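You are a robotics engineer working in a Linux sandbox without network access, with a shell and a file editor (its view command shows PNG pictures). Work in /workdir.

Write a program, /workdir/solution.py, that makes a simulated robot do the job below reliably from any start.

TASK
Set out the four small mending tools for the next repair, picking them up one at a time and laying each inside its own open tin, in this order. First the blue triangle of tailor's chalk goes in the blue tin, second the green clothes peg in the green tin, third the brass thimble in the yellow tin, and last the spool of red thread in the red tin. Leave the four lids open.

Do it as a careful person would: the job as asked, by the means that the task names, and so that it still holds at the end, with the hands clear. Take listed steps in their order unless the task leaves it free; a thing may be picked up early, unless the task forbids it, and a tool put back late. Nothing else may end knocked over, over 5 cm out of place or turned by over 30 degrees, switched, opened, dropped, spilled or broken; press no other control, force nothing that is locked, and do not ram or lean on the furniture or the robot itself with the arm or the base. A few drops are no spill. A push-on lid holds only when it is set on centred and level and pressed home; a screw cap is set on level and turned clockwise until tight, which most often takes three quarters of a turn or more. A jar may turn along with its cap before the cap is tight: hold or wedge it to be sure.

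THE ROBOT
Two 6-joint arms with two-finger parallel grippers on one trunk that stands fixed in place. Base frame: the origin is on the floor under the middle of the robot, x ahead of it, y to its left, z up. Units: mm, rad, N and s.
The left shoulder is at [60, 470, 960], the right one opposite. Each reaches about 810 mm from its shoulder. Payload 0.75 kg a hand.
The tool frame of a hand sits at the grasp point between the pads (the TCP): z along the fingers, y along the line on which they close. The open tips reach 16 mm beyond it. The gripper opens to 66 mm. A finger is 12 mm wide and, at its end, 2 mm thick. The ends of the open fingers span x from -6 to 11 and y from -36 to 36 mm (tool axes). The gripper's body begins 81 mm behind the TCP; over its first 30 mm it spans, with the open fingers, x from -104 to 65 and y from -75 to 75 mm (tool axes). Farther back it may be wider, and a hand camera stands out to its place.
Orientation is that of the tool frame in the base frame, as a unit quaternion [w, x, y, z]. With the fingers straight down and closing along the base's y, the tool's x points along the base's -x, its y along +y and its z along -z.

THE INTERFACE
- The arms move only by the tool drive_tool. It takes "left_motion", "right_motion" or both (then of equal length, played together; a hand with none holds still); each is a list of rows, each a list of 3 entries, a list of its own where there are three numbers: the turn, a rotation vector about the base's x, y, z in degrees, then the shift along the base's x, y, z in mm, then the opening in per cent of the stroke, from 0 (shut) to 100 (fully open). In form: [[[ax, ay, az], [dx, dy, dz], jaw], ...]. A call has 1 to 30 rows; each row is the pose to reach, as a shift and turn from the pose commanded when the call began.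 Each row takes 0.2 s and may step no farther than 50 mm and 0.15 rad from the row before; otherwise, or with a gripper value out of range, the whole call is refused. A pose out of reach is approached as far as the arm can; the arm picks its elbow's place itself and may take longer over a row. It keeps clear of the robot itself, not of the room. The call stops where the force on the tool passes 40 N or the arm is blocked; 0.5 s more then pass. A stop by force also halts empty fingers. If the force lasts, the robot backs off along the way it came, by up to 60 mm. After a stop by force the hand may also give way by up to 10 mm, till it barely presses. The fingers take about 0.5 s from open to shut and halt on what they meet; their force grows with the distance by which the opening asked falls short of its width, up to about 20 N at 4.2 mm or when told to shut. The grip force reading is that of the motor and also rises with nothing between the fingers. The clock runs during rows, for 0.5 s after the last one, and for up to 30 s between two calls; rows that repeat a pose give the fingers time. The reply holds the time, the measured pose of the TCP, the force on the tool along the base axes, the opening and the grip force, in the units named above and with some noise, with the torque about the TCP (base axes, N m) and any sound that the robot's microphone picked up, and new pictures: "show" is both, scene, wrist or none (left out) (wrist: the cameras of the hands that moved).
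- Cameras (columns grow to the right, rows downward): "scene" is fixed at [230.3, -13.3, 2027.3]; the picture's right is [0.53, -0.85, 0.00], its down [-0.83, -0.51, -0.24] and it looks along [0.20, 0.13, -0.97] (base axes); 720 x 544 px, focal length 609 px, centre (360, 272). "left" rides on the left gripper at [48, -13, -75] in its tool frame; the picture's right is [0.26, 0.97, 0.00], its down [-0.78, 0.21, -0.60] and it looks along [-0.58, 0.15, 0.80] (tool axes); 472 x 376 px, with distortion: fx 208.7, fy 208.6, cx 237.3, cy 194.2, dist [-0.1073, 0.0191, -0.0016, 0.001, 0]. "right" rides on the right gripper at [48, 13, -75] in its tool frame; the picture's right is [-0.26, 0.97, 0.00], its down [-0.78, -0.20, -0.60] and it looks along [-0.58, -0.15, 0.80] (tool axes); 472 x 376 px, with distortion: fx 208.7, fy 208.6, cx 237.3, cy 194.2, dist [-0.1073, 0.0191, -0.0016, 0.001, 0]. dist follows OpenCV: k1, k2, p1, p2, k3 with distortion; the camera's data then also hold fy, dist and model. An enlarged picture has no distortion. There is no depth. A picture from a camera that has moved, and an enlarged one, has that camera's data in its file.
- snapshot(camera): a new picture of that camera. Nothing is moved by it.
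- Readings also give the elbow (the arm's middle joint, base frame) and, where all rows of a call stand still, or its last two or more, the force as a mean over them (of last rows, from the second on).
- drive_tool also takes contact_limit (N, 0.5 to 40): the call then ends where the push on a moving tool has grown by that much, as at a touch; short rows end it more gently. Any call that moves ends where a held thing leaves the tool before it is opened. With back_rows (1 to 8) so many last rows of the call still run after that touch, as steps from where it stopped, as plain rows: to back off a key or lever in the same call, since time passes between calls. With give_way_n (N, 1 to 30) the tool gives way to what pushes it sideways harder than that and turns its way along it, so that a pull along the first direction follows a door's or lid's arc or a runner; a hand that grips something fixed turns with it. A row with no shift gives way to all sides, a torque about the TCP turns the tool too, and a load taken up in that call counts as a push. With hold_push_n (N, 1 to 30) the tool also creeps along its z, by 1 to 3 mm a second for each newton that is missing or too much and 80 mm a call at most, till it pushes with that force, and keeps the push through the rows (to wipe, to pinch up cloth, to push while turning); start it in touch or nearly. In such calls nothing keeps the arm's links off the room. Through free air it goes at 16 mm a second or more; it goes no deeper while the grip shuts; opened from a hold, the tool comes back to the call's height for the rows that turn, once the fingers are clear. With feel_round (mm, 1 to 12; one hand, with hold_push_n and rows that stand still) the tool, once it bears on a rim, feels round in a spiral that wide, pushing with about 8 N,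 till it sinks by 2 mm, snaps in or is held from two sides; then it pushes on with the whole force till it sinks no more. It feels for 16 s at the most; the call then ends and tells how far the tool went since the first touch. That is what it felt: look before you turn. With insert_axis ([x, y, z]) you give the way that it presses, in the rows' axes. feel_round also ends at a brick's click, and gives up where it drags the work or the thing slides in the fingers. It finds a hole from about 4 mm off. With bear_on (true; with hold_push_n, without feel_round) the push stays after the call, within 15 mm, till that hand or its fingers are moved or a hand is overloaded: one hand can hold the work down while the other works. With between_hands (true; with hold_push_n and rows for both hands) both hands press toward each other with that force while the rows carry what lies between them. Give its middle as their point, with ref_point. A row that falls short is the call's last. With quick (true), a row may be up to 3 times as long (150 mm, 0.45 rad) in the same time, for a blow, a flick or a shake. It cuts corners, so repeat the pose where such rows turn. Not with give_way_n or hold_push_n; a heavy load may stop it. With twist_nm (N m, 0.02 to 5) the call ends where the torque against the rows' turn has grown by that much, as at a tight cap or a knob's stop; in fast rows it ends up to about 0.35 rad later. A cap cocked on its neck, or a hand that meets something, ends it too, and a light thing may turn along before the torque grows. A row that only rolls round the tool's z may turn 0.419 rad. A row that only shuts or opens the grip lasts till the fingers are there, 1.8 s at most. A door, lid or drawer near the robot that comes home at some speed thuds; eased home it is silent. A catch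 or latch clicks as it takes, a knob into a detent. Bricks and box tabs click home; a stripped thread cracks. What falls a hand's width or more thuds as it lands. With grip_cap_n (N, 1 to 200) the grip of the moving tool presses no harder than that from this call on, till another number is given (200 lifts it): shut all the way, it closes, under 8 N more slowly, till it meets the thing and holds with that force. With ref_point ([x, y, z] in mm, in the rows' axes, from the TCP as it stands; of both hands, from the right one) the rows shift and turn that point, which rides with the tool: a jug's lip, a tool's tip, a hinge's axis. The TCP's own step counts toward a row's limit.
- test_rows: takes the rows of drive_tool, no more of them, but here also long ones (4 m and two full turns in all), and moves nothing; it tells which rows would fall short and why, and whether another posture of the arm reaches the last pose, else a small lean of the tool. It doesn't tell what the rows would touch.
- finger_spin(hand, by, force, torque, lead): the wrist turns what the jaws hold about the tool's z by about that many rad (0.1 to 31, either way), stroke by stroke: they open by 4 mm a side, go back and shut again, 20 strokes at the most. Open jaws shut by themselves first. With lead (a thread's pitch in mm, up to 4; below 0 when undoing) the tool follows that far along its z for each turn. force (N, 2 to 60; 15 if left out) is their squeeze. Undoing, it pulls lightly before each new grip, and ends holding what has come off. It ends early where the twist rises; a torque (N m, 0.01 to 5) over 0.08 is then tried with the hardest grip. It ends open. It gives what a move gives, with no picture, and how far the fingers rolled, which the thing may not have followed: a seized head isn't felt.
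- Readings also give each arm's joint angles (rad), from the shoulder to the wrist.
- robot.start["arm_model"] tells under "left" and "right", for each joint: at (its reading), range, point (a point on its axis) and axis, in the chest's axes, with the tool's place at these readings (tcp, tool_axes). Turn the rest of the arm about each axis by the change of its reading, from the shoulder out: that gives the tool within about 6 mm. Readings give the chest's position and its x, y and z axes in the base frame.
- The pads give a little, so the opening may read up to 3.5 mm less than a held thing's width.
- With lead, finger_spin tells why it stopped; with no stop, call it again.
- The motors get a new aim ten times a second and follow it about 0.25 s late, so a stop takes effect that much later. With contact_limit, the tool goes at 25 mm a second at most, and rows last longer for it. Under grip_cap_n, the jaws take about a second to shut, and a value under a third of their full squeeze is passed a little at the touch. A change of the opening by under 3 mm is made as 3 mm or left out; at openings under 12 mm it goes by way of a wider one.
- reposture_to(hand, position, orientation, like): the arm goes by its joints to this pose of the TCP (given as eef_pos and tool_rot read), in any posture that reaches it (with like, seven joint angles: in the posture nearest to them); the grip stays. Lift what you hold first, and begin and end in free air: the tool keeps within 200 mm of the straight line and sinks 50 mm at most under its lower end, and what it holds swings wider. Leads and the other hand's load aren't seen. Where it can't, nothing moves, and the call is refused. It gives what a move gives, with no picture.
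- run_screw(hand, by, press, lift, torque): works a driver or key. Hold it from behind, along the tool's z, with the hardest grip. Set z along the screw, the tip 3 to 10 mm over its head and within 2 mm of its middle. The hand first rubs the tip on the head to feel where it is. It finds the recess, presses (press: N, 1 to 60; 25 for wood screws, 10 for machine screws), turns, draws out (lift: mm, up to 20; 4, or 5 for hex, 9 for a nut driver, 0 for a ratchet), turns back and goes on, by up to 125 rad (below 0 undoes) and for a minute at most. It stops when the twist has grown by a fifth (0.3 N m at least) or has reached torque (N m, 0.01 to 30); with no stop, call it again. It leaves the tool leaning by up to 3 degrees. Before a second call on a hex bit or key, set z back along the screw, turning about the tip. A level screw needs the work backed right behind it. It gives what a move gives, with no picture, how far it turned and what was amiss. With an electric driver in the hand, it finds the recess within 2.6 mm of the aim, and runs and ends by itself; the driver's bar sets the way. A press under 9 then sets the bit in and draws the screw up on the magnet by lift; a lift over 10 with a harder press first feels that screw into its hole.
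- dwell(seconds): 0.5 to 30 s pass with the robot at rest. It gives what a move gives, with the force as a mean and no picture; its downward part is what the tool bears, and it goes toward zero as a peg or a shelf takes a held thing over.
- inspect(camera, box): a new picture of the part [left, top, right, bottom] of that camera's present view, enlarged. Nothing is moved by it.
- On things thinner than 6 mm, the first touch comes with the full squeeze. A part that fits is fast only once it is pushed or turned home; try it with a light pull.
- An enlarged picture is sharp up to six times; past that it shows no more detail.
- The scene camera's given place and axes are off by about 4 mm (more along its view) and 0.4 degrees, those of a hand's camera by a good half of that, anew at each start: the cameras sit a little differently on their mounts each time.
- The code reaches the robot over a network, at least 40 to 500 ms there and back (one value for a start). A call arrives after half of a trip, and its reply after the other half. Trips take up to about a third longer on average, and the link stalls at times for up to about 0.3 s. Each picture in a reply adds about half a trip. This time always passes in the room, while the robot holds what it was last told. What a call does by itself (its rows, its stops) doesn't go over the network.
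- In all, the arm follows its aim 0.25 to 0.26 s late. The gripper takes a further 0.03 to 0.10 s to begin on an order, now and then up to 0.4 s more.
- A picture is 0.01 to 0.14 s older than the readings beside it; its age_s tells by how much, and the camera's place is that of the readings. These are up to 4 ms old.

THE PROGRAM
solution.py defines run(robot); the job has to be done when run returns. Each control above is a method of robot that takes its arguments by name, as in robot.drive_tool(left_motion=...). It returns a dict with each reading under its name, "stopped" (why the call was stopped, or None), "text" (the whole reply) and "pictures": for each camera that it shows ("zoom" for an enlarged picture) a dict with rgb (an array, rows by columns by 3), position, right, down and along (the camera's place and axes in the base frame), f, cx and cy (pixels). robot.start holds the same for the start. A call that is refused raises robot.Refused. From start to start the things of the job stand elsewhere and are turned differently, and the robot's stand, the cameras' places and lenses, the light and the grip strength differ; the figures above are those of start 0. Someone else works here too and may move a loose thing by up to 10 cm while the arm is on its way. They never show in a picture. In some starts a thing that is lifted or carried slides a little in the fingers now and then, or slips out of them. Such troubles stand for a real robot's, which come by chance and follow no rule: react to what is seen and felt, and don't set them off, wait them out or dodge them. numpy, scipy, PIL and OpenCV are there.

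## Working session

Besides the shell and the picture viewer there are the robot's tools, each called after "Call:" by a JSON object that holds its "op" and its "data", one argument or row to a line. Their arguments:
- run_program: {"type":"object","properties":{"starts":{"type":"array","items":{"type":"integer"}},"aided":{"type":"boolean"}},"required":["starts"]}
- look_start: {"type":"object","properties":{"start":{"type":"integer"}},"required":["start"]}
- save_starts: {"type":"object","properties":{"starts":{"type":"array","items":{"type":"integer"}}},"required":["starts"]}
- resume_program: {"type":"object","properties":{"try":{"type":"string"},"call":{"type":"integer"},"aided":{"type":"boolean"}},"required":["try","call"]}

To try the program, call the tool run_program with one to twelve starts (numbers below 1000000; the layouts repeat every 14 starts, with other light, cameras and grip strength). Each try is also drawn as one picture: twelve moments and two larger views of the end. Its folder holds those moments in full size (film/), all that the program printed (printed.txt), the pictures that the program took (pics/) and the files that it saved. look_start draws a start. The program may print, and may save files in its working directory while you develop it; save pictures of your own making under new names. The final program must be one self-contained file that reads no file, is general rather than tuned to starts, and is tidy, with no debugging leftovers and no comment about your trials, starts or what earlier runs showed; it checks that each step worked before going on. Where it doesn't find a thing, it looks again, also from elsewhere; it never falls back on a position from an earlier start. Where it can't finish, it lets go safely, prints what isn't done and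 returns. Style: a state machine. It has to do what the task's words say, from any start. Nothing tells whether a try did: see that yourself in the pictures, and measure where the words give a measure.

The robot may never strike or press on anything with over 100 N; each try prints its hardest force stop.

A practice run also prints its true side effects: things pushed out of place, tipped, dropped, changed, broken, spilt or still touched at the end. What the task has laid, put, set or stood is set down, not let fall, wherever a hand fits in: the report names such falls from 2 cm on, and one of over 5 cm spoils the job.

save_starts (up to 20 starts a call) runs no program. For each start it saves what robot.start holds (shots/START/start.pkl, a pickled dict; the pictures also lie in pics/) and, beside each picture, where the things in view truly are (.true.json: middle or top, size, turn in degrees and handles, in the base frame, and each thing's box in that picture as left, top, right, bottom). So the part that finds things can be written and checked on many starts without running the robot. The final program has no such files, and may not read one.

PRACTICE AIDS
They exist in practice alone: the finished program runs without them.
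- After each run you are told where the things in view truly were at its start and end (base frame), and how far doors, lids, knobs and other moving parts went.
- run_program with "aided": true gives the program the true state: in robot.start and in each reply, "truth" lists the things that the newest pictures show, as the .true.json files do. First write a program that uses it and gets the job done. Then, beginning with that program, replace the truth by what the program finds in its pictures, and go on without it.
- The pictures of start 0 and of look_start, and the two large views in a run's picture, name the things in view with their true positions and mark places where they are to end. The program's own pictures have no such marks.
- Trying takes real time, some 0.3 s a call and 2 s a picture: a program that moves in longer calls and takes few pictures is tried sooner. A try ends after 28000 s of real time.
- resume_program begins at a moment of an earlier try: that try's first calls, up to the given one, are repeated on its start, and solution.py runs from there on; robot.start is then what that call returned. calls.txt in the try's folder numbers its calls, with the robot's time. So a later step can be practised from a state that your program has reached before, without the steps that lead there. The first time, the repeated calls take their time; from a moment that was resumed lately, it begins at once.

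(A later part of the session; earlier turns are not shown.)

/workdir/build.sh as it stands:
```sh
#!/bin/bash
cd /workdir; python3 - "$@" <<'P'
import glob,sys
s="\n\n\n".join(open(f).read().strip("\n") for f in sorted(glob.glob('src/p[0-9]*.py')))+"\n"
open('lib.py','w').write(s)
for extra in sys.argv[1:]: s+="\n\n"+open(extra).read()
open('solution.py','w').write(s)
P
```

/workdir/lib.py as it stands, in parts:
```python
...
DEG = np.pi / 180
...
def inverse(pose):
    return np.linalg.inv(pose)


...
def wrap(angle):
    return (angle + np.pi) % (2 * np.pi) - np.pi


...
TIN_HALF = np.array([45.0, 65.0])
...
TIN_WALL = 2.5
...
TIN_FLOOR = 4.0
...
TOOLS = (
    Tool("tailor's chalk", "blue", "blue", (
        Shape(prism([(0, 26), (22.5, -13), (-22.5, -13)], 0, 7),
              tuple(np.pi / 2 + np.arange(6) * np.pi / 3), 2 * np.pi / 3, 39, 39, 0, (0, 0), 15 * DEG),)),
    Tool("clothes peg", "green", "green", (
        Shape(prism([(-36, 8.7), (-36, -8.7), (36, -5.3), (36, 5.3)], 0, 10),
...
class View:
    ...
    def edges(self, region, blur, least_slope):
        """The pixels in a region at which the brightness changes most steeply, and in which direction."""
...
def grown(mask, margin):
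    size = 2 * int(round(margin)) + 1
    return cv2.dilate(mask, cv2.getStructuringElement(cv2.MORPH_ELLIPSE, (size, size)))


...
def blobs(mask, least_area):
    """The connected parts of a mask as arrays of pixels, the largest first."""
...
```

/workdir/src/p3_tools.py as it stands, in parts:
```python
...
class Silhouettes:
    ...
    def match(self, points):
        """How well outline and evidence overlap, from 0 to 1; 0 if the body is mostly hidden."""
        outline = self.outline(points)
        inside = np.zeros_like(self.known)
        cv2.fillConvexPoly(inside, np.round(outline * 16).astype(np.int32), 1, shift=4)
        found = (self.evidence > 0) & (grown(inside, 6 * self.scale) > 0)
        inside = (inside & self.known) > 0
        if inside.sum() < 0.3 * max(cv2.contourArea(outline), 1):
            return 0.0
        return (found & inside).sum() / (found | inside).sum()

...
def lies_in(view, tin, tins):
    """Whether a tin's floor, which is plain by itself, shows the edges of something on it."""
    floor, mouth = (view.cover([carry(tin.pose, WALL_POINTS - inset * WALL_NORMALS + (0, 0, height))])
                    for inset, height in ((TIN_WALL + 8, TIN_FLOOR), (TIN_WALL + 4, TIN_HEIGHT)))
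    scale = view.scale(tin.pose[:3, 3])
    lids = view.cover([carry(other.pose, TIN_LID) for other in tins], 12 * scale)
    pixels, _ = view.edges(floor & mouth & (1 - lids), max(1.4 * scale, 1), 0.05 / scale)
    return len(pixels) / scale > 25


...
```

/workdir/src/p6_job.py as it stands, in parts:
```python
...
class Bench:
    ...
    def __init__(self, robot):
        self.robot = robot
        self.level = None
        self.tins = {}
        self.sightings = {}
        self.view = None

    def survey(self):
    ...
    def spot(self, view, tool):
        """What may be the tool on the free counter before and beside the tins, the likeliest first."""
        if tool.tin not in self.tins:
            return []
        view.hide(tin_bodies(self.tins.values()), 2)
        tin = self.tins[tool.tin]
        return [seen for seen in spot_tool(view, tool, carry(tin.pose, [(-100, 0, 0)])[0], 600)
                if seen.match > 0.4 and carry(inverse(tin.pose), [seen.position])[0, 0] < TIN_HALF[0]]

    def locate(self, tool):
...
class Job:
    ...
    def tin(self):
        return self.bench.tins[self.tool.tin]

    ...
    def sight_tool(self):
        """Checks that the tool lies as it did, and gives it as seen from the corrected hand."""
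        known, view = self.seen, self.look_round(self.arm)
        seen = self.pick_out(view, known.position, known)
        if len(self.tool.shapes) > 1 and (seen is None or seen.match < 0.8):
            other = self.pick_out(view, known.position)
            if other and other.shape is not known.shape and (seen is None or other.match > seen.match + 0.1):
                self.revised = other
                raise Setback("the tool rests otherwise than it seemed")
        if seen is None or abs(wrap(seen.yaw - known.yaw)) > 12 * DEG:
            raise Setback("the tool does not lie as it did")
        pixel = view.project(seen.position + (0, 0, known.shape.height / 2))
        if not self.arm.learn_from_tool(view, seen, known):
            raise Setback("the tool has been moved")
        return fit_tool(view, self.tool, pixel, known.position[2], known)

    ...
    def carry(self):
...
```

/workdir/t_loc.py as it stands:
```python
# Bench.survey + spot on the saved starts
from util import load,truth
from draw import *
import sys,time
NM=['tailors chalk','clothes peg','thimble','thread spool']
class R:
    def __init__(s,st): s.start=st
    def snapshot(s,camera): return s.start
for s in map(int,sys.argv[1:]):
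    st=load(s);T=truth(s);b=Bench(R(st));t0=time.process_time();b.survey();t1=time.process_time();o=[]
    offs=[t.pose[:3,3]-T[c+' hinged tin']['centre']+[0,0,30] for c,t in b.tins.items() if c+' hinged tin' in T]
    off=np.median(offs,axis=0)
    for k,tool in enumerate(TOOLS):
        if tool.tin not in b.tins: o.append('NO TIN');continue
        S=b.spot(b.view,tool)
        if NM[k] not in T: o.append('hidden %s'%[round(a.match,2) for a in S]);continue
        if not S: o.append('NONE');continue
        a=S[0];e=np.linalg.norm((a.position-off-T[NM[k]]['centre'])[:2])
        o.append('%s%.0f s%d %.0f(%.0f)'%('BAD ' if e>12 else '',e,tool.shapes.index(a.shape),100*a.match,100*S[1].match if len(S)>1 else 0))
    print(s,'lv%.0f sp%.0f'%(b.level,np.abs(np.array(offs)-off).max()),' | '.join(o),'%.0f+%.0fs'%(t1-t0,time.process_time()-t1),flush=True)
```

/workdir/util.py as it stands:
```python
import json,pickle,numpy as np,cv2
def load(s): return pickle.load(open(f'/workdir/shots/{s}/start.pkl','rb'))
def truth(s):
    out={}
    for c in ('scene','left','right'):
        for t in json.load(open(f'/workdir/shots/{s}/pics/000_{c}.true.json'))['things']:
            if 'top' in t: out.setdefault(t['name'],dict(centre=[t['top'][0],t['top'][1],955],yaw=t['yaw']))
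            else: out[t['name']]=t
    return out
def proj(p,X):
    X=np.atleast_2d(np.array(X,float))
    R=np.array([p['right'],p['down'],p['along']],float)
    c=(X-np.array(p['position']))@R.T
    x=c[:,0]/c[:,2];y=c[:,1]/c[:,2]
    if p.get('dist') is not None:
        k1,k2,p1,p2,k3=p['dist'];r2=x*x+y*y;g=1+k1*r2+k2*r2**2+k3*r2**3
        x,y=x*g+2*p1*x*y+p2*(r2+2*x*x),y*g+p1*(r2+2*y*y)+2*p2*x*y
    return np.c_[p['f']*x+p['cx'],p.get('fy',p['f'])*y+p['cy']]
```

```bash
cd /workdir && python3 - <<'E'
def edit(f,*pairs):
    s=open(f).read()
    for a,b in pairs:
        assert s.count(a)==1,(s.count(a),a)
        s=s.replace(a,b)
    open(f,'w').write(s)
edit('src/p3_tools.py',
('((TIN_WALL + 8, TIN_FLOOR)','((TIN_WALL + 10, TIN_FLOOR)'),
('''    return len(pixels) / scale > 25
''','''    edges = np.zeros_like(floor)
    edges[pixels[:, 1], pixels[:, 0]] = 1
    return sum(len(chain) for chain in blobs(edges, 10 * scale)) / scale > 50
'''),
('grown(inside, 6 * self.scale)','grown(inside, 11 * self.scale)'))
edit('src/p6_job.py',
('''        self.sightings = {}
''','''        self.sightings = {}
        self.misses = {tool: [] for tool in TOOLS}      # where a hand's camera did not confirm a tool
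'''),
('''                if seen.match > 0.4 and carry(inverse(tin.pose), [seen.position])[0, 0] < TIN_HALF[0]]''',
'''                if seen.match > 0.4 and carry(inverse(tin.pose), [seen.position])[0, 0] < TIN_HALF[0]
                and sum(np.linalg.norm(seen.position - miss) < 30 for miss in self.misses[tool]) < 3]'''),
('''        if seen is None or abs(wrap(seen.yaw - known.yaw)) > 12 * DEG:
''','''        if seen is None or abs(wrap(seen.yaw - known.yaw)) > 12 * DEG:
            self.bench.misses[self.tool].append(known.position)
'''))
E
cat > edit.py <<'E'
def edit(f,*pairs):
    s=open(f).read()
    for a,b in pairs:
        assert s.count(a)==1,(s.count(a),a)
        s=s.replace(a,b)
    open(f,'w').write(s)
E
./build.sh dbg.py; timeout 300 python3 t_loc.py 25 14 57 38
```

```text
25 lv922 sp3 2 s0 88(0) | 4 s0 75(0) | 2 s0 87(55) | 0 s0 91(0) 10+3s
14 lv926 sp2 7 s0 90(0) | 4 s0 89(0) | 2 s0 76(0) | 1 s0 90(0) 9+3s
57 lv928 sp1 8 s0 90(0) | 5 s0 86(72) | 1 s1 85(67) | 2 s0 93(0) 9+3s
38 lv923 sp1 8 s0 90(0) | 4 s0 88(0) | 1 s0 90(0) | 1 s0 90(0) 11+2s
```

Call:
{"op": "run_program", "data": {
  "starts": [37,38,47,55,25,60,62,65,66,70]
}}

```text
start 37: the program ran to its end; ended at 315 s after 226 calls; force stops 0; side effects: none; picture: runs/013_start37/film.png
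truly, at the start (base frame, mm): tailors chalk middle [239.0, 150.0, 928.0], turned 169.0 degrees; blue hinged tin top [385.0, 210.0, 929.0], turned -90.0 degrees; clothes peg middle [279.0, 40.0, 930.0], turned -90.0 degrees; green hinged tin top [385.0, 50.0, 929.0], turned -90.0 degrees; thimble middle [275.0, -100.0, 935.0], turned -90.0 degrees; yellow hinged tin top [385.0, -110.0, 929.0], turned -90.0 degrees; thread spool middle [284.0, -227.0, 947.0], turned -168.0 degrees; red hinged tin top [385.0, -270.0, 929.0], turned -90.0 degrees; red hinged tin lid middle [447.0, -270.0, 1031.0], turned to 105.0 degrees (shut 0.0, open 105.0); yellow hinged tin lid middle [447.0, -110.0, 1031.0], turned to 105.0 degrees (shut 0.0, open 105.0); green hinged tin lid middle [447.0, 50.0, 1031.0], turned to 105.0 degrees (shut 0.0, open 105.0); blue hinged tin lid middle [447.0, 210.0, 1031.0], turned to 105.0 degrees (shut 0.0, open 105.0); peg leg ag middle [271.0, 43.0, 930.0], turned to -0.0 degrees (shut 0.0, open 17.0); green hinged tin middle [385.0, 50.0, 955.0], turned -90.0 degrees; red hinged tin middle [385.0, -270.0, 955.0], turned -90.0 degrees; yellow hinged tin middle [385.0, -110.0, 955.0], turned -90.0 degrees
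truly, at the end (base frame, mm): tailors chalk middle [383.0, 209.0, 932.0], turned 123.0 degrees; blue hinged tin top [385.0, 207.0, 929.0], turned -90.0 degrees; clothes peg middle [383.0, 43.0, 934.0], turned -177.0 degrees; green hinged tin top [385.0, 47.0, 929.0], turned -90.0 degrees; thimble middle [400.0, -109.0, 939.0], turned -78.0 degrees; yellow hinged tin top [385.0, -108.0, 929.0], turned -90.0 degrees; thread spool middle [391.0, -269.0, 951.0], turned -157.0 degrees; red hinged tin top [385.0, -270.0, 929.0], turned -90.0 degrees; red hinged tin lid middle [447.0, -270.0, 1031.0], turned to 105.0 degrees (shut 0.0, open 105.0); red hinged tin middle [385.0, -270.0, 955.0], turned -90.0 degrees; detergent cup middle [600.0, -580.0, 958.0], turned -90.0 degrees; measuring jug middle [560.0, -737.0, 983.0], turned -120.0 degrees; peg leg cm middle [554.0, -396.0, 936.0], turned to -0.0 degrees (shut 0.0, open 17.0); card laundry ticket middle [510.0, 360.0, 925.0], turned -90.0 degrees; clothes peg middle [563.0, -398.0, 936.0], turned -87.0 degrees; blue hinged tin lid middle [447.0, 207.0, 1031.0], turned to 105.0 degrees (shut 0.0, open 105.0)
truly, parts that move: red hinged tin lid turns from 0 (shut) to 105 (open) degrees: 105 at the start, 105 to 105 on the way, 105 at the end; yellow hinged tin lid turns from 0 (shut) to 105 (open) degrees: 105 at the start, 105 to 105 on the way, 105 at the end; green hinged tin lid turns from 0 (shut) to 105 (open) degrees: 105 at the start, 105 to 105 on the way, 105 at the end; blue hinged tin lid turns from 0 (shut) to 105 (open) degrees: 105 at the start, 105 to 105 on the way, 105 at the end; peg leg ag turns from 0 (shut) to 17 (open) degrees: -0 at the start, -0 to -0 on the way, -0 at the end; peg leg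 cm turns from 0 (shut) to 17 (open) degrees: -0 at the start, -0 to -0 on the way, -0 at the end; peg leg cj turns from 0 (shut) to 17 (open) degrees: -0 at the start, -0 to -0 on the way, -0 at the end; peg leg cn turns from 0 (shut) to 17 (open) degrees: -0 at the start, -0 to -0 on the way, -0 at the end
calls 227 cpu 42

start 38: the program ran to its end; ended at 371 s after 322 calls; force stops 0; side effects: none; picture: runs/013_start38/film.png
truly, at the start (base frame, mm): tailors chalk middle [366.0, 266.0, 928.0], turned -50.0 degrees; clothes peg middle [367.0, 40.0, 930.0], turned -86.0 degrees; green hinged tin top [485.0, 50.0, 929.0], turned -90.0 degrees; thimble middle [375.0, -100.0, 935.0], turned -90.0 degrees; yellow hinged tin top [485.0, -110.0, 929.0], turned -90.0 degrees; thread spool middle [375.0, -230.0, 947.0], turned -90.0 degrees; red hinged tin top [485.0, -270.0, 929.0], turned -90.0 degrees; peg leg ag middle [359.0, 43.0, 930.0], turned to -0.0 degrees (shut 0.0, open 17.0); yellow hinged tin lid middle [547.0, -110.0, 1031.0], turned to 105.0 degrees (shut 0.0, open 105.0); red hinged tin lid middle [547.0, -270.0, 1031.0], turned to 105.0 degrees (shut 0.0, open 105.0); yellow hinged tin middle [485.0, -110.0, 955.0], turned -90.0 degrees; red hinged tin middle [485.0, -270.0, 955.0], turned -90.0 degrees; green hinged tin lid middle [547.0, 50.0, 1031.0], turned to 105.0 degrees (shut 0.0, open 105.0); green hinged tin middle [485.0, 50.0, 955.0], turned -90.0 degrees; blue hinged tin lid middle [547.0, 210.0, 1031.0], turned to 105.0 degrees (shut 0.0, open 105.0); blue hinged tin middle [485.0, 210.0, 955.0], turned -90.0 degrees
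truly, at the end (base frame, mm): tailors chalk middle [480.0, 215.0, 932.0], turned 61.0 degrees; blue hinged tin top [485.0, 210.0, 929.0], turned -90.0 degrees; clothes peg middle [482.0, 54.0, 934.0], turned 179.0 degrees; green hinged tin top [484.0, 51.0, 929.0], turned -90.0 degrees; thimble middle [497.0, -111.0, 939.0], turned -102.0 degrees; thread spool middle [492.0, -271.0, 951.0], turned -78.0 degrees; rechargeable cell middle [411.0, 641.0, 932.0], turned -96.0 degrees; rechargeable cell middle [461.0, 641.0, 932.0], turned -89.0 degrees; leak alarm middle [433.0, 800.0, 938.0], turned -90.0 degrees; leak alarm switch middle [478.0, 800.0, 958.0], turned to -0.0 degrees (shut 0.0, open 36.0); red hinged tin lid middle [547.0, -270.0, 1031.0], turned to 105.0 degrees (shut 0.0, open 105.0); red hinged tin middle [485.0, -270.0, 955.0], turned -90.0 degrees; yellow duster middle [483.0, -861.0, 926.0], its own corners [[364.0, -781.0, 926.0], [399.0, -975.0, 926.0], [595.0, -940.0, 926.0], [560.0, -746.0, 926.0]], 100% lying open
truly, parts that move: peg leg ag turns from 0 (shut) to 17 (open) degrees: -0 at the start, -0 to -0 on the way, -0 at the end; yellow hinged tin lid turns from 0 (shut) to 105 (open) degrees: 105 at the start, 104.9 to 105 on the way, 104.9 at the end; red hinged tin lid turns from 0 (shut) to 105 (open) degrees: 105 at the start, 105 to 105 on the way, 105 at the end; green hinged tin lid turns from 0 (shut) to 105 (open) degrees: 105 at the start, 105 to 105 on the way, 105 at the end; blue hinged tin lid turns from 0 (shut) to 105 (open) degrees: 105 at the start, 105 to 105 on the way, 105 at the end; leak alarm switch turns from 0 (shut) to 36 (open) degrees: -0 at the start, -0 to -0 on the way, -0 at the end
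GRIP: the tool does not lie as it did
CARRY: stopped in row 20 (left hand): the held thing left the tool; the commanded pose is now the measured one
calls 323 cpu 56

start 47: the program ran to its end; ended at 300 s after 250 calls; force stops 0; side effects: none; picture: runs/013_start47/film.png
truly, at the start (base frame, mm): tailors chalk middle [337.0, 298.0, 928.0], turned 133.0 degrees; blue hinged tin top [435.0, 210.0, 929.0], turned -90.0 degrees; clothes peg middle [329.0, 40.0, 930.0], turned -90.0 degrees; green hinged tin top [435.0, 50.0, 929.0], turned -90.0 degrees; thimble middle [325.0, -100.0, 935.0], turned -90.0 degrees; yellow hinged tin top [435.0, -110.0, 929.0], turned -90.0 degrees; thread spool middle [325.0, -230.0, 947.0], turned -90.0 degrees; red hinged tin top [435.0, -270.0, 929.0], turned -90.0 degrees; peg leg ag middle [321.0, 43.0, 930.0], turned to -0.0 degrees (shut 0.0, open 17.0); green hinged tin lid middle [497.0, 50.0, 1031.0], turned to 105.0 degrees (shut 0.0, open 105.0); blue hinged tin lid middle [497.0, 210.0, 1031.0], turned to 105.0 degrees (shut 0.0, open 105.0); yellow hinged tin lid middle [497.0, -110.0, 1031.0], turned to 105.0 degrees (shut 0.0, open 105.0); green hinged tin middle [435.0, 50.0, 955.0], turned -90.0 degrees; yellow hinged tin middle [435.0, -110.0, 955.0], turned -90.0 degrees; blue hinged tin middle [435.0, 210.0, 955.0], turned -90.0 degrees; red hinged tin lid middle [497.0, -270.0, 1031.0], turned to 105.0 degrees (shut 0.0, open 105.0)
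truly, at the end (base frame, mm): tailors chalk middle [449.0, 209.0, 932.0], turned -116.0 degrees; blue hinged tin top [435.0, 210.0, 929.0], turned -90.0 degrees; clothes peg middle [434.0, 49.0, 934.0], turned -178.0 degrees; green hinged tin top [435.0, 50.0, 929.0], turned -90.0 degrees; thimble middle [447.0, -112.0, 939.0], turned -97.0 degrees; yellow hinged tin top [436.0, -107.0, 929.0], turned -90.0 degrees; thread spool middle [441.0, -269.0, 951.0], turned -78.0 degrees; red hinged tin top [435.0, -270.0, 929.0], turned -90.0 degrees; red hinged tin lid middle [497.0, -270.0, 1031.0], turned to 105.0 degrees (shut 0.0, open 105.0); red hinged tin middle [435.0, -270.0, 955.0], turned -90.0 degrees; card laundry ticket middle [560.0, 360.0, 925.0], turned -90.0 degrees; measuring jug middle [610.0, -737.0, 983.0], turned -120.0 degrees; yellow duster middle [433.0, -861.0, 926.0], its own corners [[314.0, -781.0, 926.0], [349.0, -975.0, 926.0], [545.0, -940.0, 926.0], [510.0, -746.0, 926.0]], 100% lying open; detergent cup middle [650.0, -580.0, 958.0], turned -90.0 degrees; blue hinged tin lid middle [497.0, 210.0, 1031.0], turned to 105.0 degrees (shut 0.0, open 105.0); blue hinged tin middle [435.0, 210.0, 955.0], turned -90.0 degrees
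truly, parts that move: peg leg ag turns from 0 (shut) to 17 (open) degrees: -0 at the start, -0 to -0 on the way, -0 at the end; green hinged tin lid turns from 0 (shut) to 105 (open) degrees: 105 at the start, 105 to 105 on the way, 105 at the end; blue hinged tin lid turns from 0 (shut) to 105 (open) degrees: 105 at the start, 105 to 105 on the way, 105 at the end; yellow hinged tin lid turns from 0 (shut) to 105 (open) degrees: 105 at the start, 105 to 105 on the way, 105 at the end; red hinged tin lid turns from 0 (shut) to 105 (open) degrees: 105 at the start, 105 to 105 on the way, 105 at the end; cells drawer slides from 0 (shut) to 460 (open) mm: 0 at the start, 0 to 0 on the way, 0 at the end
GRIP: the tool does not lie as it did
slid [1. 0. 0.] [0. 0. 0.]
calls 251 cpu 44

start 55: the program ran to its end; ended at 317 s after 267 calls; force stops 0; side effects: none; picture: runs/013_start55/film.png
truly, at the start (base frame, mm): tailors chalk middle [347.0, 297.0, 928.0], turned -69.0 degrees; blue hinged tin top [435.0, 260.0, 929.0], turned -90.0 degrees; clothes peg middle [329.0, 90.0, 930.0], turned -90.0 degrees; green hinged tin top [435.0, 100.0, 929.0], turned -90.0 degrees; thimble middle [325.0, -50.0, 935.0], turned -90.0 degrees; yellow hinged tin top [435.0, -60.0, 929.0], turned -90.0 degrees; thread spool middle [325.0, -180.0, 947.0], turned -90.0 degrees; red hinged tin top [435.0, -220.0, 929.0], turned -90.0 degrees; peg leg ag middle [321.0, 93.0, 930.0], turned to -0.0 degrees (shut 0.0, open 17.0); green hinged tin lid middle [497.0, 100.0, 1031.0], turned to 105.0 degrees (shut 0.0, open 105.0); green hinged tin middle [435.0, 100.0, 955.0], turned -90.0 degrees; blue hinged tin lid middle [497.0, 260.0, 1031.0], turned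 to 105.0 degrees (shut 0.0, open 105.0); blue hinged tin middle [435.0, 260.0, 955.0], turned -90.0 degrees; red hinged tin lid middle [497.0, -220.0, 1031.0], turned to 105.0 degrees (shut 0.0, open 105.0); yellow hinged tin lid middle [497.0, -60.0, 1031.0], turned to 105.0 degrees (shut 0.0, open 105.0); yellow hinged tin middle [435.0, -60.0, 955.0], turned -90.0 degrees
truly, at the end (base frame, mm): tailors chalk middle [447.0, 273.0, 932.0], turned -61.0 degrees; blue hinged tin top [434.0, 260.0, 929.0], turned -90.0 degrees; clothes peg middle [436.0, 94.0, 934.0], turned -177.0 degrees; green hinged tin top [437.0, 93.0, 929.0], turned -90.0 degrees; thimble middle [453.0, -58.0, 939.0], turned -103.0 degrees; yellow hinged tin top [436.0, -57.0, 929.0], turned -90.0 degrees; thread spool middle [443.0, -217.0, 951.0], turned -79.0 degrees; red hinged tin top [435.0, -220.0, 929.0], turned -90.0 degrees; yellow duster middle [433.0, -811.0, 926.0], its own corners [[314.0, -731.0, 926.0], [349.0, -925.0, 926.0], [545.0, -890.0, 926.0], [510.0, -696.0, 926.0]], 100% lying open; blue hinged tin lid middle [496.0, 260.0, 1031.0], turned to 105.0 degrees (shut 0.0, open 105.0); measuring jug middle [610.0, -687.0, 983.0], turned -120.0 degrees; blue hinged tin middle [434.0, 260.0, 955.0], turned -90.0 degrees; detergent cup middle [650.0, -530.0, 958.0], turned -90.0 degrees; red hinged tin lid middle [497.0, -220.0, 1031.0], turned to 105.0 degrees (shut 0.0, open 105.0)
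truly, parts that move: peg leg ag turns from 0 (shut) to 17 (open) degrees: -0 at the start, -0 to -0 on the way, -0 at the end; green hinged tin lid turns from 0 (shut) to 105 (open) degrees: 105 at the start, 105 to 105 on the way, 105 at the end; blue hinged tin lid turns from 0 (shut) to 105 (open) degrees: 105 at the start, 105 to 105 on the way, 105 at the end; red hinged tin lid turns from 0 (shut) to 105 (open) degrees: 105 at the start, 105 to 105 on the way, 105 at the end; yellow hinged tin lid turns from 0 (shut) to 105 (open) degrees: 105 at the start, 104.9 to 105 on the way, 104.9 at the end; leak alarm switch turns from 0 (shut) to 36 (open) degrees: -0 at the start, -0 to -0 on the way, -0 at the end; peg leg cm turns from 0 (shut) to 17 (open) degrees: -0 at the start, -0 to -0 on the way, -0 at the end; peg leg cj turns from 0 (shut) to 17 (open) degrees: -0 at the start, -0 to -0 on the way, -0 at the end
GRIP: the tool does not lie as it did
calls 268 cpu 45

start 25: the program ran to its end; ended at 384 s after 257 calls; force stops 0; side effects: none; picture: runs/013_start25/film.png
truly, at the start (base frame, mm): tailors chalk middle [336.0, 331.0, 928.0], turned 66.0 degrees; blue hinged tin top [435.0, 260.0, 929.0], turned -90.0 degrees; clothes peg middle [303.0, 93.0, 930.0], turned 87.0 degrees; green hinged tin top [435.0, 100.0, 929.0], turned -90.0 degrees; thimble middle [325.0, -50.0, 935.0], turned -90.0 degrees; yellow hinged tin top [435.0, -60.0, 929.0], turned -90.0 degrees; thread spool middle [325.0, -180.0, 947.0], turned -90.0 degrees; red hinged tin top [435.0, -220.0, 929.0], turned -90.0 degrees; peg leg ag middle [311.0, 90.0, 930.0], turned to -0.0 degrees (shut 0.0, open 17.0); yellow hinged tin lid middle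 [497.0, -60.0, 1031.0], turned to 105.0 degrees (shut 0.0, open 105.0); green hinged tin lid middle [497.0, 100.0, 1031.0], turned to 105.0 degrees (shut 0.0, open 105.0); green hinged tin middle [435.0, 100.0, 955.0], turned -90.0 degrees; yellow hinged tin middle [435.0, -60.0, 955.0], turned -90.0 degrees; red hinged tin lid middle [497.0, -220.0, 1031.0], turned to 105.0 degrees (shut 0.0, open 105.0); red hinged tin middle [435.0, -220.0, 955.0], turned -90.0 degrees; blue hinged tin lid middle [497.0, 260.0, 1031.0], turned to 105.0 degrees (shut 0.0, open 105.0)
truly, at the end (base frame, mm): tailors chalk middle [436.0, 259.0, 932.0], turned 125.0 degrees; blue hinged tin top [436.0, 256.0, 929.0], turned -90.0 degrees; clothes peg middle [435.0, 93.0, 934.0], turned -177.0 degrees; green hinged tin top [437.0, 93.0, 929.0], turned -90.0 degrees; thimble middle [453.0, -61.0, 939.0], turned -77.0 degrees; yellow hinged tin top [435.0, -60.0, 929.0], turned -90.0 degrees; thread spool middle [440.0, -219.0, 951.0], turned -78.0 degrees; red hinged tin top [435.0, -220.0, 929.0], turned -90.0 degrees; rechargeable cell middle [361.0, 691.0, 932.0], turned -96.0 degrees; rechargeable cell middle [412.0, 691.0, 932.0], turned -89.0 degrees; leak alarm switch middle [428.0, 850.0, 958.0], turned to -0.0 degrees (shut 0.0, open 36.0); leak alarm middle [383.0, 850.0, 938.0], turned -90.0 degrees; yellow duster middle [432.0, -812.0, 926.0], its own corners [[314.0, -731.0, 926.0], [349.0, -925.0, 926.0], [545.0, -890.0, 926.0], [509.0, -696.0, 926.0]], 100% lying open; card laundry ticket middle [560.0, 410.0, 925.0], turned -90.0 degrees; measuring jug middle [610.0, -687.0, 983.0], turned -120.0 degrees; blue hinged tin lid middle [498.0, 257.0, 1031.0], turned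 to 105.0 degrees (shut 0.0, open 105.0)
truly, parts that move: peg leg ag turns from 0 (shut) to 17 (open) degrees: -0 at the start, -0 to -0 on the way, -0 at the end; yellow hinged tin lid turns from 0 (shut) to 105 (open) degrees: 105 at the start, 105 to 105 on the way, 105 at the end; green hinged tin lid turns from 0 (shut) to 105 (open) degrees: 105 at the start, 105 to 105 on the way, 105 at the end; red hinged tin lid turns from 0 (shut) to 105 (open) degrees: 105 at the start, 105 to 105 on the way, 105 at the end; blue hinged tin lid turns from 0 (shut) to 105 (open) degrees: 105 at the start, 105 to 105 on the way, 105 at the end; leak alarm switch turns from 0 (shut) to 36 (open) degrees: -0 at the start, -0 to -0 on the way, -0 at the end
GRIP: the tool does not lie as it did
calls 258 cpu 49

start 60: the program ran to its end; ended at 316 s after 258 calls; force stops 0; side effects: none; picture: runs/013_start60/film.png
truly, at the start (base frame, mm): tailors chalk middle [322.0, 177.0, 928.0], turned -76.0 degrees; blue hinged tin top [435.0, 260.0, 929.0], turned -90.0 degrees; clothes peg middle [314.0, 92.0, 930.0], turned -154.0 degrees; green hinged tin top [435.0, 100.0, 929.0], turned -90.0 degrees; thimble middle [325.0, -50.0, 935.0], turned -90.0 degrees; yellow hinged tin top [435.0, -60.0, 929.0], turned -90.0 degrees; thread spool middle [325.0, -180.0, 947.0], turned -90.0 degrees; red hinged tin top [435.0, -220.0, 929.0], turned -90.0 degrees; peg leg ag middle [313.0, 101.0, 930.0], turned to -0.0 degrees (shut 0.0, open 17.0); green hinged tin lid middle [497.0, 100.0, 1031.0], turned to 105.0 degrees (shut 0.0, open 105.0); yellow hinged tin lid middle [497.0, -60.0, 1031.0], turned to 105.0 degrees (shut 0.0, open 105.0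); green hinged tin middle [435.0, 100.0, 955.0], turned -90.0 degrees; red hinged tin lid middle [497.0, -220.0, 1031.0], turned to 105.0 degrees (shut 0.0, open 105.0); yellow hinged tin middle [435.0, -60.0, 955.0], turned -90.0 degrees; red hinged tin middle [435.0, -220.0, 955.0], turned -90.0 degrees; blue hinged tin lid middle [497.0, 260.0, 1031.0], turned to 105.0 degrees (shut 0.0, open 105.0)
truly, at the end (base frame, mm): tailors chalk middle [449.0, 260.0, 932.0], turned -116.0 degrees; blue hinged tin top [436.0, 255.0, 929.0], turned -90.0 degrees; clothes peg middle [437.0, 97.0, 934.0], turned -178.0 degrees; green hinged tin top [436.0, 98.0, 929.0], turned -90.0 degrees; thimble middle [450.0, -63.0, 939.0], turned -102.0 degrees; yellow hinged tin top [436.0, -58.0, 929.0], turned -90.0 degrees; thread spool middle [442.0, -219.0, 951.0], turned -74.0 degrees; red hinged tin top [435.0, -220.0, 929.0], turned -90.0 degrees; yellow duster middle [433.0, -811.0, 926.0], its own corners [[314.0, -731.0, 926.0], [349.0, -925.0, 926.0], [545.0, -890.0, 926.0], [510.0, -696.0, 926.0]], 100% lying open; blue hinged tin lid middle [498.0, 255.0, 1031.0], turned to 104.9 degrees (shut 0.0, open 105.0); measuring jug middle [610.0, -687.0, 983.0], turned -120.0 degrees; card laundry ticket middle [560.0, 410.0, 925.0], turned -90.0 degrees; blue hinged tin middle [436.0, 255.0, 955.0], turned -90.0 degrees; red hinged tin lid middle [497.0, -220.0, 1031.0], turned to 105.0 degrees (shut 0.0, open 105.0); detergent cup middle [650.0, -530.0, 958.0], turned -90.0 degrees; red hinged tin middle [435.0, -220.0, 955.0], turned -90.0 degrees
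truly, parts that move: peg leg ag turns from 0 (shut) to 17 (open) degrees: -0 at the start, -0 to -0 on the way, -0 at the end; green hinged tin lid turns from 0 (shut) to 105 (open) degrees: 105 at the start, 105 to 105 on the way, 105 at the end; yellow hinged tin lid turns from 0 (shut) to 105 (open) degrees: 105 at the start, 104.9 to 105 on the way, 104.9 at the end; red hinged tin lid turns from 0 (shut) to 105 (open) degrees: 105 at the start, 105 to 105 on the way, 105 at the end; blue hinged tin lid turns from 0 (shut) to 105 (open) degrees: 105 at the start, 104.9 to 105 on the way, 104.9 at the end; peg leg cj turns from 0 (shut) to 17 (open) degrees: -0 at the start, -0 to -0 on the way, -0 at the end; peg leg ck turns from 0 (shut) to 17 (open) degrees: -0 at the start, -0 to -0 on the way, -0 at the end
slid [3.  0.  1.5] [0. 0. 0.]
calls 259 cpu 44

start 62: the program ran to its end; ended at 279 s after 226 calls; force stops 0; side effects: none; picture: runs/013_start62/film.png
truly, at the start (base frame, mm): tailors chalk middle [332.0, 200.0, 928.0], turned -85.0 degrees; blue hinged tin top [435.0, 160.0, 929.0], turned -90.0 degrees; clothes peg middle [342.0, -4.0, 930.0], turned 74.0 degrees; green hinged tin top [435.0, 0.0, 929.0], turned -90.0 degrees; thimble middle [325.0, -150.0, 935.0], turned -90.0 degrees; yellow hinged tin top [435.0, -160.0, 929.0], turned -90.0 degrees; thread spool middle [325.0, -280.0, 947.0], turned -90.0 degrees; red hinged tin top [435.0, -320.0, 929.0], turned -90.0 degrees; yellow hinged tin lid middle [497.0, -160.0, 1031.0], turned to 105.0 degrees (shut 0.0, open 105.0); rechargeable cell middle [361.0, 591.0, 932.0], turned -96.0 degrees; red hinged tin lid middle [497.0, -320.0, 1031.0], turned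 to 105.0 degrees (shut 0.0, open 105.0); yellow hinged tin middle [435.0, -160.0, 955.0], turned -90.0 degrees; rechargeable cell middle [411.0, 591.0, 932.0], turned -89.0 degrees; red hinged tin middle [435.0, -320.0, 955.0], turned -90.0 degrees; peg leg ag middle [349.0, -9.0, 930.0], turned to -0.0 degrees (shut 0.0, open 17.0); green hinged tin lid middle [497.0, 0.0, 1031.0], turned to 105.0 degrees (shut 0.0, open 105.0)
truly, at the end (base frame, mm): tailors chalk middle [446.0, 162.0, 932.0], turned -114.0 degrees; blue hinged tin top [436.0, 158.0, 929.0], turned -90.0 degrees; clothes peg middle [433.0, -9.0, 934.0], turned -177.0 degrees; green hinged tin top [434.0, -6.0, 929.0], turned -90.0 degrees; thimble middle [450.0, -161.0, 939.0], turned -75.0 degrees; yellow hinged tin top [435.0, -157.0, 929.0], turned -90.0 degrees; thread spool middle [441.0, -318.0, 951.0], turned -77.0 degrees; red hinged tin top [435.0, -320.0, 929.0], turned -90.0 degrees; red hinged tin lid middle [497.0, -320.0, 1031.0], turned to 105.0 degrees (shut 0.0, open 105.0); red hinged tin middle [435.0, -320.0, 955.0], turned -90.0 degrees; peg leg cm middle [604.0, -446.0, 936.0], turned to -0.0 degrees (shut 0.0, open 17.0); clothes peg middle [613.0, -448.0, 936.0], turned -87.0 degrees; detergent cup middle [650.0, -630.0, 958.0], turned -90.0 degrees; peg leg cn middle [636.0, -448.0, 936.0], turned to -0.0 degrees (shut 0.0, open 17.0); measuring jug middle [610.0, -787.0, 983.0], turned -120.0 degrees; peg leg cj middle [603.0, -366.0, 936.0], turned to -0.0 degrees (shut 0.0, open 17.0)
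truly, parts that move: yellow hinged tin lid turns from 0 (shut) to 105 (open) degrees: 105 at the start, 105 to 105 on the way, 105 at the end; red hinged tin lid turns from 0 (shut) to 105 (open) degrees: 105 at the start, 105 to 105 on the way, 105 at the end; peg leg ag turns from 0 (shut) to 17 (open) degrees: -0 at the start, -0 to -0 on the way, -0 at the end; green hinged tin lid turns from 0 (shut) to 105 (open) degrees: 105 at the start, 105 to 105 on the way, 105 at the end; leak alarm switch turns from 0 (shut) to 36 (open) degrees: -0 at the start, -0 to -0 on the way, -0 at the end; peg leg cm turns from 0 (shut) to 17 (open) degrees: -0 at the start, -0 to -0 on the way, -0 at the end; blue hinged tin lid turns from 0 (shut) to 105 (open) degrees: 105 at the start, 104.9 to 105 on the way, 104.9 at the end; peg leg cn turns from 0 (shut) to 17 (open) degrees: -0 at the start, -0 to -0 on the way, -0 at the end
calls 227 cpu 43

start 65: the program ran to its end; ended at 267 s after 234 calls; force stops 0; side effects: none; picture: runs/013_start65/film.png
truly, at the start (base frame, mm): tailors chalk middle [239.0, 150.0, 928.0], turned 169.0 degrees; blue hinged tin top [385.0, 210.0, 929.0], turned -90.0 degrees; clothes peg middle [279.0, 40.0, 930.0], turned -90.0 degrees; green hinged tin top [385.0, 50.0, 929.0], turned -90.0 degrees; thimble middle [275.0, -100.0, 935.0], turned -90.0 degrees; yellow hinged tin top [385.0, -110.0, 929.0], turned -90.0 degrees; thread spool middle [284.0, -227.0, 947.0], turned -168.0 degrees; red hinged tin top [385.0, -270.0, 929.0], turned -90.0 degrees; green hinged tin lid middle [447.0, 50.0, 1031.0], turned to 105.0 degrees (shut 0.0, open 105.0); yellow hinged tin lid middle [447.0, -110.0, 1031.0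], turned to 105.0 degrees (shut 0.0, open 105.0); blue hinged tin lid middle [447.0, 210.0, 1031.0], turned to 105.0 degrees (shut 0.0, open 105.0); peg leg ag middle [271.0, 43.0, 930.0], turned to -0.0 degrees (shut 0.0, open 17.0); green hinged tin middle [385.0, 50.0, 955.0], turned -90.0 degrees; yellow hinged tin middle [385.0, -110.0, 955.0], turned -90.0 degrees; red hinged tin lid middle [447.0, -270.0, 1031.0], turned to 105.0 degrees (shut 0.0, open 105.0); blue hinged tin middle [385.0, 210.0, 955.0], turned -90.0 degrees
truly, at the end (base frame, mm): tailors chalk middle [384.0, 206.0, 932.0], turned 125.0 degrees; blue hinged tin top [386.0, 206.0, 929.0], turned -90.0 degrees; clothes peg middle [386.0, 44.0, 934.0], turned -177.0 degrees; green hinged tin top [386.0, 47.0, 929.0], turned -90.0 degrees; thimble middle [400.0, -113.0, 939.0], turned -102.0 degrees; yellow hinged tin top [386.0, -107.0, 929.0], turned -90.0 degrees; thread spool middle [388.0, -274.0, 951.0], turned -156.0 degrees; red hinged tin top [385.0, -270.0, 929.0], turned -90.0 degrees; rechargeable cell middle [311.0, 641.0, 932.0], turned -96.0 degrees; red hinged tin lid middle [447.0, -270.0, 1031.0], turned to 105.0 degrees (shut 0.0, open 105.0); red hinged tin middle [385.0, -270.0, 955.0], turned -90.0 degrees; card laundry ticket middle [510.0, 360.0, 925.0], turned -90.0 degrees; detergent cup middle [600.0, -580.0, 958.0], turned -90.0 degrees; measuring jug middle [560.0, -737.0, 983.0], turned -120.0 degrees; blue hinged tin lid middle [448.0, 206.0, 1031.0], turned to 105.0 degrees (shut 0.0, open 105.0); yellow duster middle [382.0, -862.0, 926.0], its own corners [[264.0, -781.0, 926.0], [299.0, -975.0, 926.0], [495.0, -940.0, 926.0], [459.0, -746.0, 926.0]],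 100% lying open
truly, parts that move: green hinged tin lid turns from 0 (shut) to 105 (open) degrees: 105 at the start, 105 to 105 on the way, 105 at the end; yellow hinged tin lid turns from 0 (shut) to 105 (open) degrees: 105 at the start, 105 to 105 on the way, 105 at the end; blue hinged tin lid turns from 0 (shut) to 105 (open) degrees: 105 at the start, 105 to 105 on the way, 105 at the end; peg leg ag turns from 0 (shut) to 17 (open) degrees: -0 at the start, -0 to -0 on the way, -0 at the end; red hinged tin lid turns from 0 (shut) to 105 (open) degrees: 105 at the start, 105 to 105 on the way, 105 at the end
calls 235 cpu 37

start 66: the program ran to its end; ended at 323 s after 235 calls; force stops 0; side effects: none; picture: runs/013_start66/film.png
truly, at the start (base frame, mm): tailors chalk middle [366.0, 266.0, 928.0], turned -50.0 degrees; blue hinged tin top [485.0, 210.0, 929.0], turned -90.0 degrees; clothes peg middle [367.0, 40.0, 930.0], turned -86.0 degrees; green hinged tin top [485.0, 50.0, 929.0], turned -90.0 degrees; thimble middle [375.0, -100.0, 935.0], turned -90.0 degrees; yellow hinged tin top [485.0, -110.0, 929.0], turned -90.0 degrees; thread spool middle [375.0, -230.0, 947.0], turned -90.0 degrees; red hinged tin top [485.0, -270.0, 929.0], turned -90.0 degrees; peg leg ag middle [359.0, 43.0, 930.0], turned to -0.0 degrees (shut 0.0, open 17.0); yellow hinged tin lid middle [547.0, -110.0, 1031.0], turned to 105.0 degrees (shut 0.0, open 105.0); yellow hinged tin middle [485.0, -110.0, 955.0], turned -90.0 degrees; rechargeable cell middle [462.0, 641.0, 932.0], turned -89.0 degrees; green hinged tin lid middle [547.0, 50.0, 1031.0], turned to 105.0 degrees (shut 0.0, open 105.0); green hinged tin middle [485.0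, 50.0, 955.0], turned -90.0 degrees; red hinged tin lid middle [547.0, -270.0, 1031.0], turned to 105.0 degrees (shut 0.0, open 105.0); red hinged tin middle [485.0, -270.0, 955.0], turned -90.0 degrees
truly, at the end (base frame, mm): tailors chalk middle [495.0, 208.0, 932.0], turned -114.0 degrees; blue hinged tin top [484.0, 207.0, 929.0], turned -90.0 degrees; clothes peg middle [480.0, 52.0, 934.0], turned 180.0 degrees; green hinged tin top [482.0, 53.0, 929.0], turned -90.0 degrees; thimble middle [495.0, -116.0, 939.0], turned -103.0 degrees; yellow hinged tin top [485.0, -108.0, 929.0], turned -90.0 degrees; thread spool middle [492.0, -272.0, 951.0], turned -76.0 degrees; red hinged tin top [485.0, -270.0, 929.0], turned -90.0 degrees; red hinged tin lid middle [547.0, -270.0, 1031.0], turned to 105.0 degrees (shut 0.0, open 105.0); red hinged tin middle [485.0, -270.0, 955.0], turned -90.0 degrees; yellow duster middle [482.0, -862.0, 926.0], its own corners [[364.0, -781.0, 926.0], [399.0, -975.0, 926.0], [595.0, -940.0, 926.0], [559.0, -746.0, 926.0]], 100% lying open
truly, parts that move: peg leg ag turns from 0 (shut) to 17 (open) degrees: -0 at the start, -0 to -0 on the way, -0 at the end; yellow hinged tin lid turns from 0 (shut) to 105 (open) degrees: 105 at the start, 105 to 105 on the way, 105 at the end; green hinged tin lid turns from 0 (shut) to 105 (open) degrees: 105 at the start, 105 to 105 on the way, 105 at the end; red hinged tin lid turns from 0 (shut) to 105 (open) degrees: 105 at the start, 105 to 105 on the way, 105 at the end; blue hinged tin lid turns from 0 (shut) to 105 (open) degrees: 105 at the start, 105 to 105 on the way, 105 at the end; cells drawer slides from 0 (shut) to 460 (open) mm: 0 at the start, 0 to 0 on the way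, 0 at the end; peg leg cm turns from 0 (shut) to 17 (open) degrees: -0 at the start, -0 to -0 on the way, -0 at the end; peg leg cj turns from 0 (shut) to 17 (open) degrees: -0 at the start, -0 to -0 on the way, -0 at the end
slid [-0.6  0.  -1.4] [-0.  5.  0.]
calls 236 cpu 43

start 70: the program ran to its end; ended at 289 s after 233 calls; force stops 0; side effects: none; picture: runs/013_start70/film.png
truly, at the start (base frame, mm): tailors chalk middle [451.0, 352.0, 928.0], turned -160.0 degrees; blue hinged tin top [585.0, 310.0, 929.0], turned -90.0 degrees; clothes peg middle [479.0, 140.0, 930.0], turned -90.0 degrees; green hinged tin top [585.0, 150.0, 929.0], turned -90.0 degrees; thimble middle [452.0, -13.0, 935.0], turned -34.0 degrees; yellow hinged tin top [585.0, -10.0, 929.0], turned -90.0 degrees; thread spool middle [475.0, -130.0, 947.0], turned -90.0 degrees; red hinged tin top [585.0, -170.0, 929.0], turned -90.0 degrees; peg leg ag middle [471.0, 143.0, 930.0], turned to -0.0 degrees (shut 0.0, open 17.0); green hinged tin middle [585.0, 150.0, 955.0], turned -90.0 degrees; green hinged tin lid middle [647.0, 150.0, 1031.0], turned to 105.0 degrees (shut 0.0, open 105.0); yellow hinged tin middle [585.0, -10.0, 955.0], turned -90.0 degrees; yellow hinged tin lid middle [647.0, -10.0, 1031.0], turned to 105.0 degrees (shut 0.0, open 105.0); blue hinged tin middle [585.0, 310.0, 955.0], turned -90.0 degrees; blue hinged tin lid middle [647.0, 310.0, 1031.0], turned to 105.0 degrees (shut 0.0, open 105.0)
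truly, at the end (base frame, mm): tailors chalk middle [599.0, 312.0, 932.0], turned -115.0 degrees; blue hinged tin top [586.0, 306.0, 929.0], turned -90.0 degrees; clothes peg middle [579.0, 149.0, 934.0], turned 178.0 degrees; green hinged tin top [585.0, 153.0, 929.0], turned -90.0 degrees; thimble middle [596.0, 23.0, 939.0], turned -27.0 degrees; yellow hinged tin top [584.0, -10.0, 929.0], turned -89.0 degrees; thread spool middle [594.0, -167.0, 951.0], turned -77.0 degrees; red hinged tin top [584.0, -171.0, 929.0], turned -90.0 degrees; rechargeable cell middle [511.0, 741.0, 932.0], turned -96.0 degrees; rechargeable cell middle [561.0, 741.0, 932.0], turned -89.0 degrees; yellow duster middle [583.0, -761.0, 926.0], its own corners [[464.0, -681.0, 926.0], [499.0, -875.0, 926.0], [695.0, -840.0, 926.0], [660.0, -646.0, 926.0]], 100% lying open; blue hinged tin middle [586.0, 306.0, 955.0], turned -90.0 degrees
truly, parts that move: peg leg ag turns from 0 (shut) to 17 (open) degrees: -0 at the start, -0 to -0 on the way, -0 at the end; green hinged tin lid turns from 0 (shut) to 105 (open) degrees: 105 at the start, 105 to 105 on the way, 105 at the end; yellow hinged tin lid turns from 0 (shut) to 105 (open) degrees: 105 at the start, 105 to 105 on the way, 105 at the end; blue hinged tin lid turns from 0 (shut) to 105 (open) degrees: 105 at the start, 104.9 to 105 on the way, 104.9 at the end; cells drawer slides from 0 (shut) to 460 (open) mm: 0 at the start, 0 to 0 on the way, 0 at the end; red hinged tin lid turns from 0 (shut) to 105 (open) degrees: 105 at the start, 104.9 to 105 on the way, 104.9 at the end; peg leg cj turns from 0 (shut) to 17 (open) degrees: -0 at the start, -0 to -0 on the way, -0 at the end; peg leg cm turns from 0 (shut) to 17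 (open) degrees: -0 at the start, -0 to -0 on the way, -0 at the end
slid [2.  0.  1.5] [0. 0. 0.]
calls 234 cpu 43
```

```bash
cd /workdir; cp solution.py v/sol_013.py; grep -B9 -A3 '^!! carry' runs/013_start38/trace.txt | sed 's/np.float64(\([^)]*\))/\1/g' | cut -c1-150; for s in 38 47 55 25; do echo S$s; grep '^locate\|^!! [gc]' runs/013_start$s/trace.txt | cut -c1-70; done
```

```text
  54 snapshot {'camera': 'left'}
== GRIP -> LIFT
  55 l t83 2 [0.0, 0.0, -0.0] [0.0, 0.0, 17.0] -> [420.4, 341.6, 945.7] F [-2.7, 0.3, -8.6] o 38.8   
  56 l t84 2 [-0.4, -1.8, 0.2] [1.2, -1.0, 11.7] -> [422.9, 341.9, 953.9] F [2.6, 0.3, -9.8] o 38.8   
  57 l t85 1 [-0.3, -0.7, -0.4] [-1.3, -1.3, 3.5] -> [423.6, 340.1, 961.4] F [12.0, -2.3, -1.6] o 38.8   
  58 l t86 1 [0.0, 0.6, 0.2] [-2.0, 0.5, -4.0] -> [422.8, 340.4, 959.7] F [16.0, -4.8, 1.2] o 38.8   
  59 l t88 8 [0.1, 0.6, 0.0] [-1.2, 0.2, 57.4] -> [421.1, 338.6, 1011.8] F [1.7, -1.5, -9.0] o 38.8   
== LIFT -> CARRY
  60 l t93 20 [20.5, -8.4, -138.5] [-16.3, -57.2, 9.2] -> [404.6, 285.6, 1034.4] F [-4.6, 2.3, -2.5] o 0.0 stopped in row 20 (left hand): the held thi
!! carry stopped in row 20 (left hand): the held thing left the tool; the commanded pose is now the measured one
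  61 l t94 1 [-0.0, -0.0, 0.0] [0.0, 0.0, -0.0] -> [404.6, 285.6, 1034.5] F [-4.4, 1.2, -2.8] o 0.0   
  62 l t95 1 [-0.0, -0.0, -0.0] [0.0, -0.0, 8.0] -> [403.5, 286.4, 1038.4] F [-8.4, 3.9, -7.2] o 0.0   
  63 l t96 1 [-0.3, -0.6, -0.1] [1.1, -0.8, 4.1] -> [405.4, 285.8, 1043.0] F [-7.4, 5.5, -7.4] o 0.0   
S38
locate blue#0 (364.4 257.5 922.4) y70 m0.93
!! grip the tool does not lie as it did
locate None
!! carry stopped in row 20 (left hand): the held thing left the tool; 
locate blue#0 (395.6 255.3 922.4) y89 m0.96
locate green#0 (367.9 36.7 922.4) y95 m0.87
locate brass#0 (379.5 -102.7 922.4) y0 m0.91
locate spool#0 (380.1 -232.4 922.4) y0 m0.91
S47
locate blue#0 (342.0 304.0 930.5) y133 m0.96
!! grip the tool does not lie as it did
locate blue#0 (422.5 358.9 930.5) y131 m0.97
locate green#0 (326.9 40.6 930.5) y90 m0.89
locate brass#0 (327.6 -99.3 930.5) y0 m0.93
locate spool#0 (328.5 -228.9 930.5) y0 m0.96
S55
locate blue#0 (338.1 301.4 920.1) y51 m0.97
locate green#0 (323.5 97.4 920.1) y90 m0.90
locate brass#0 (323.9 -42.4 920.1) y0 m0.93
locate spool#0 (324.2 -171.6 920.1) y0 m0.96
!! grip the tool does not lie as it did
locate spool#0 (364.9 -260.0 920.1) y0 m0.95
S25
locate blue#0 (331.6 326.7 921.2) y67 m0.94
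!! grip the tool does not lie as it did
locate blue#0 (372.6 390.8 921.2) y69 m0.91
locate green#0 (299.2 90.2 921.2) y-92 m0.84
locate brass#0 (317.1 -52.7 921.2) y0 m0.92
locate spool#0 (318.9 -183.4 921.2) y0 m0.94
```

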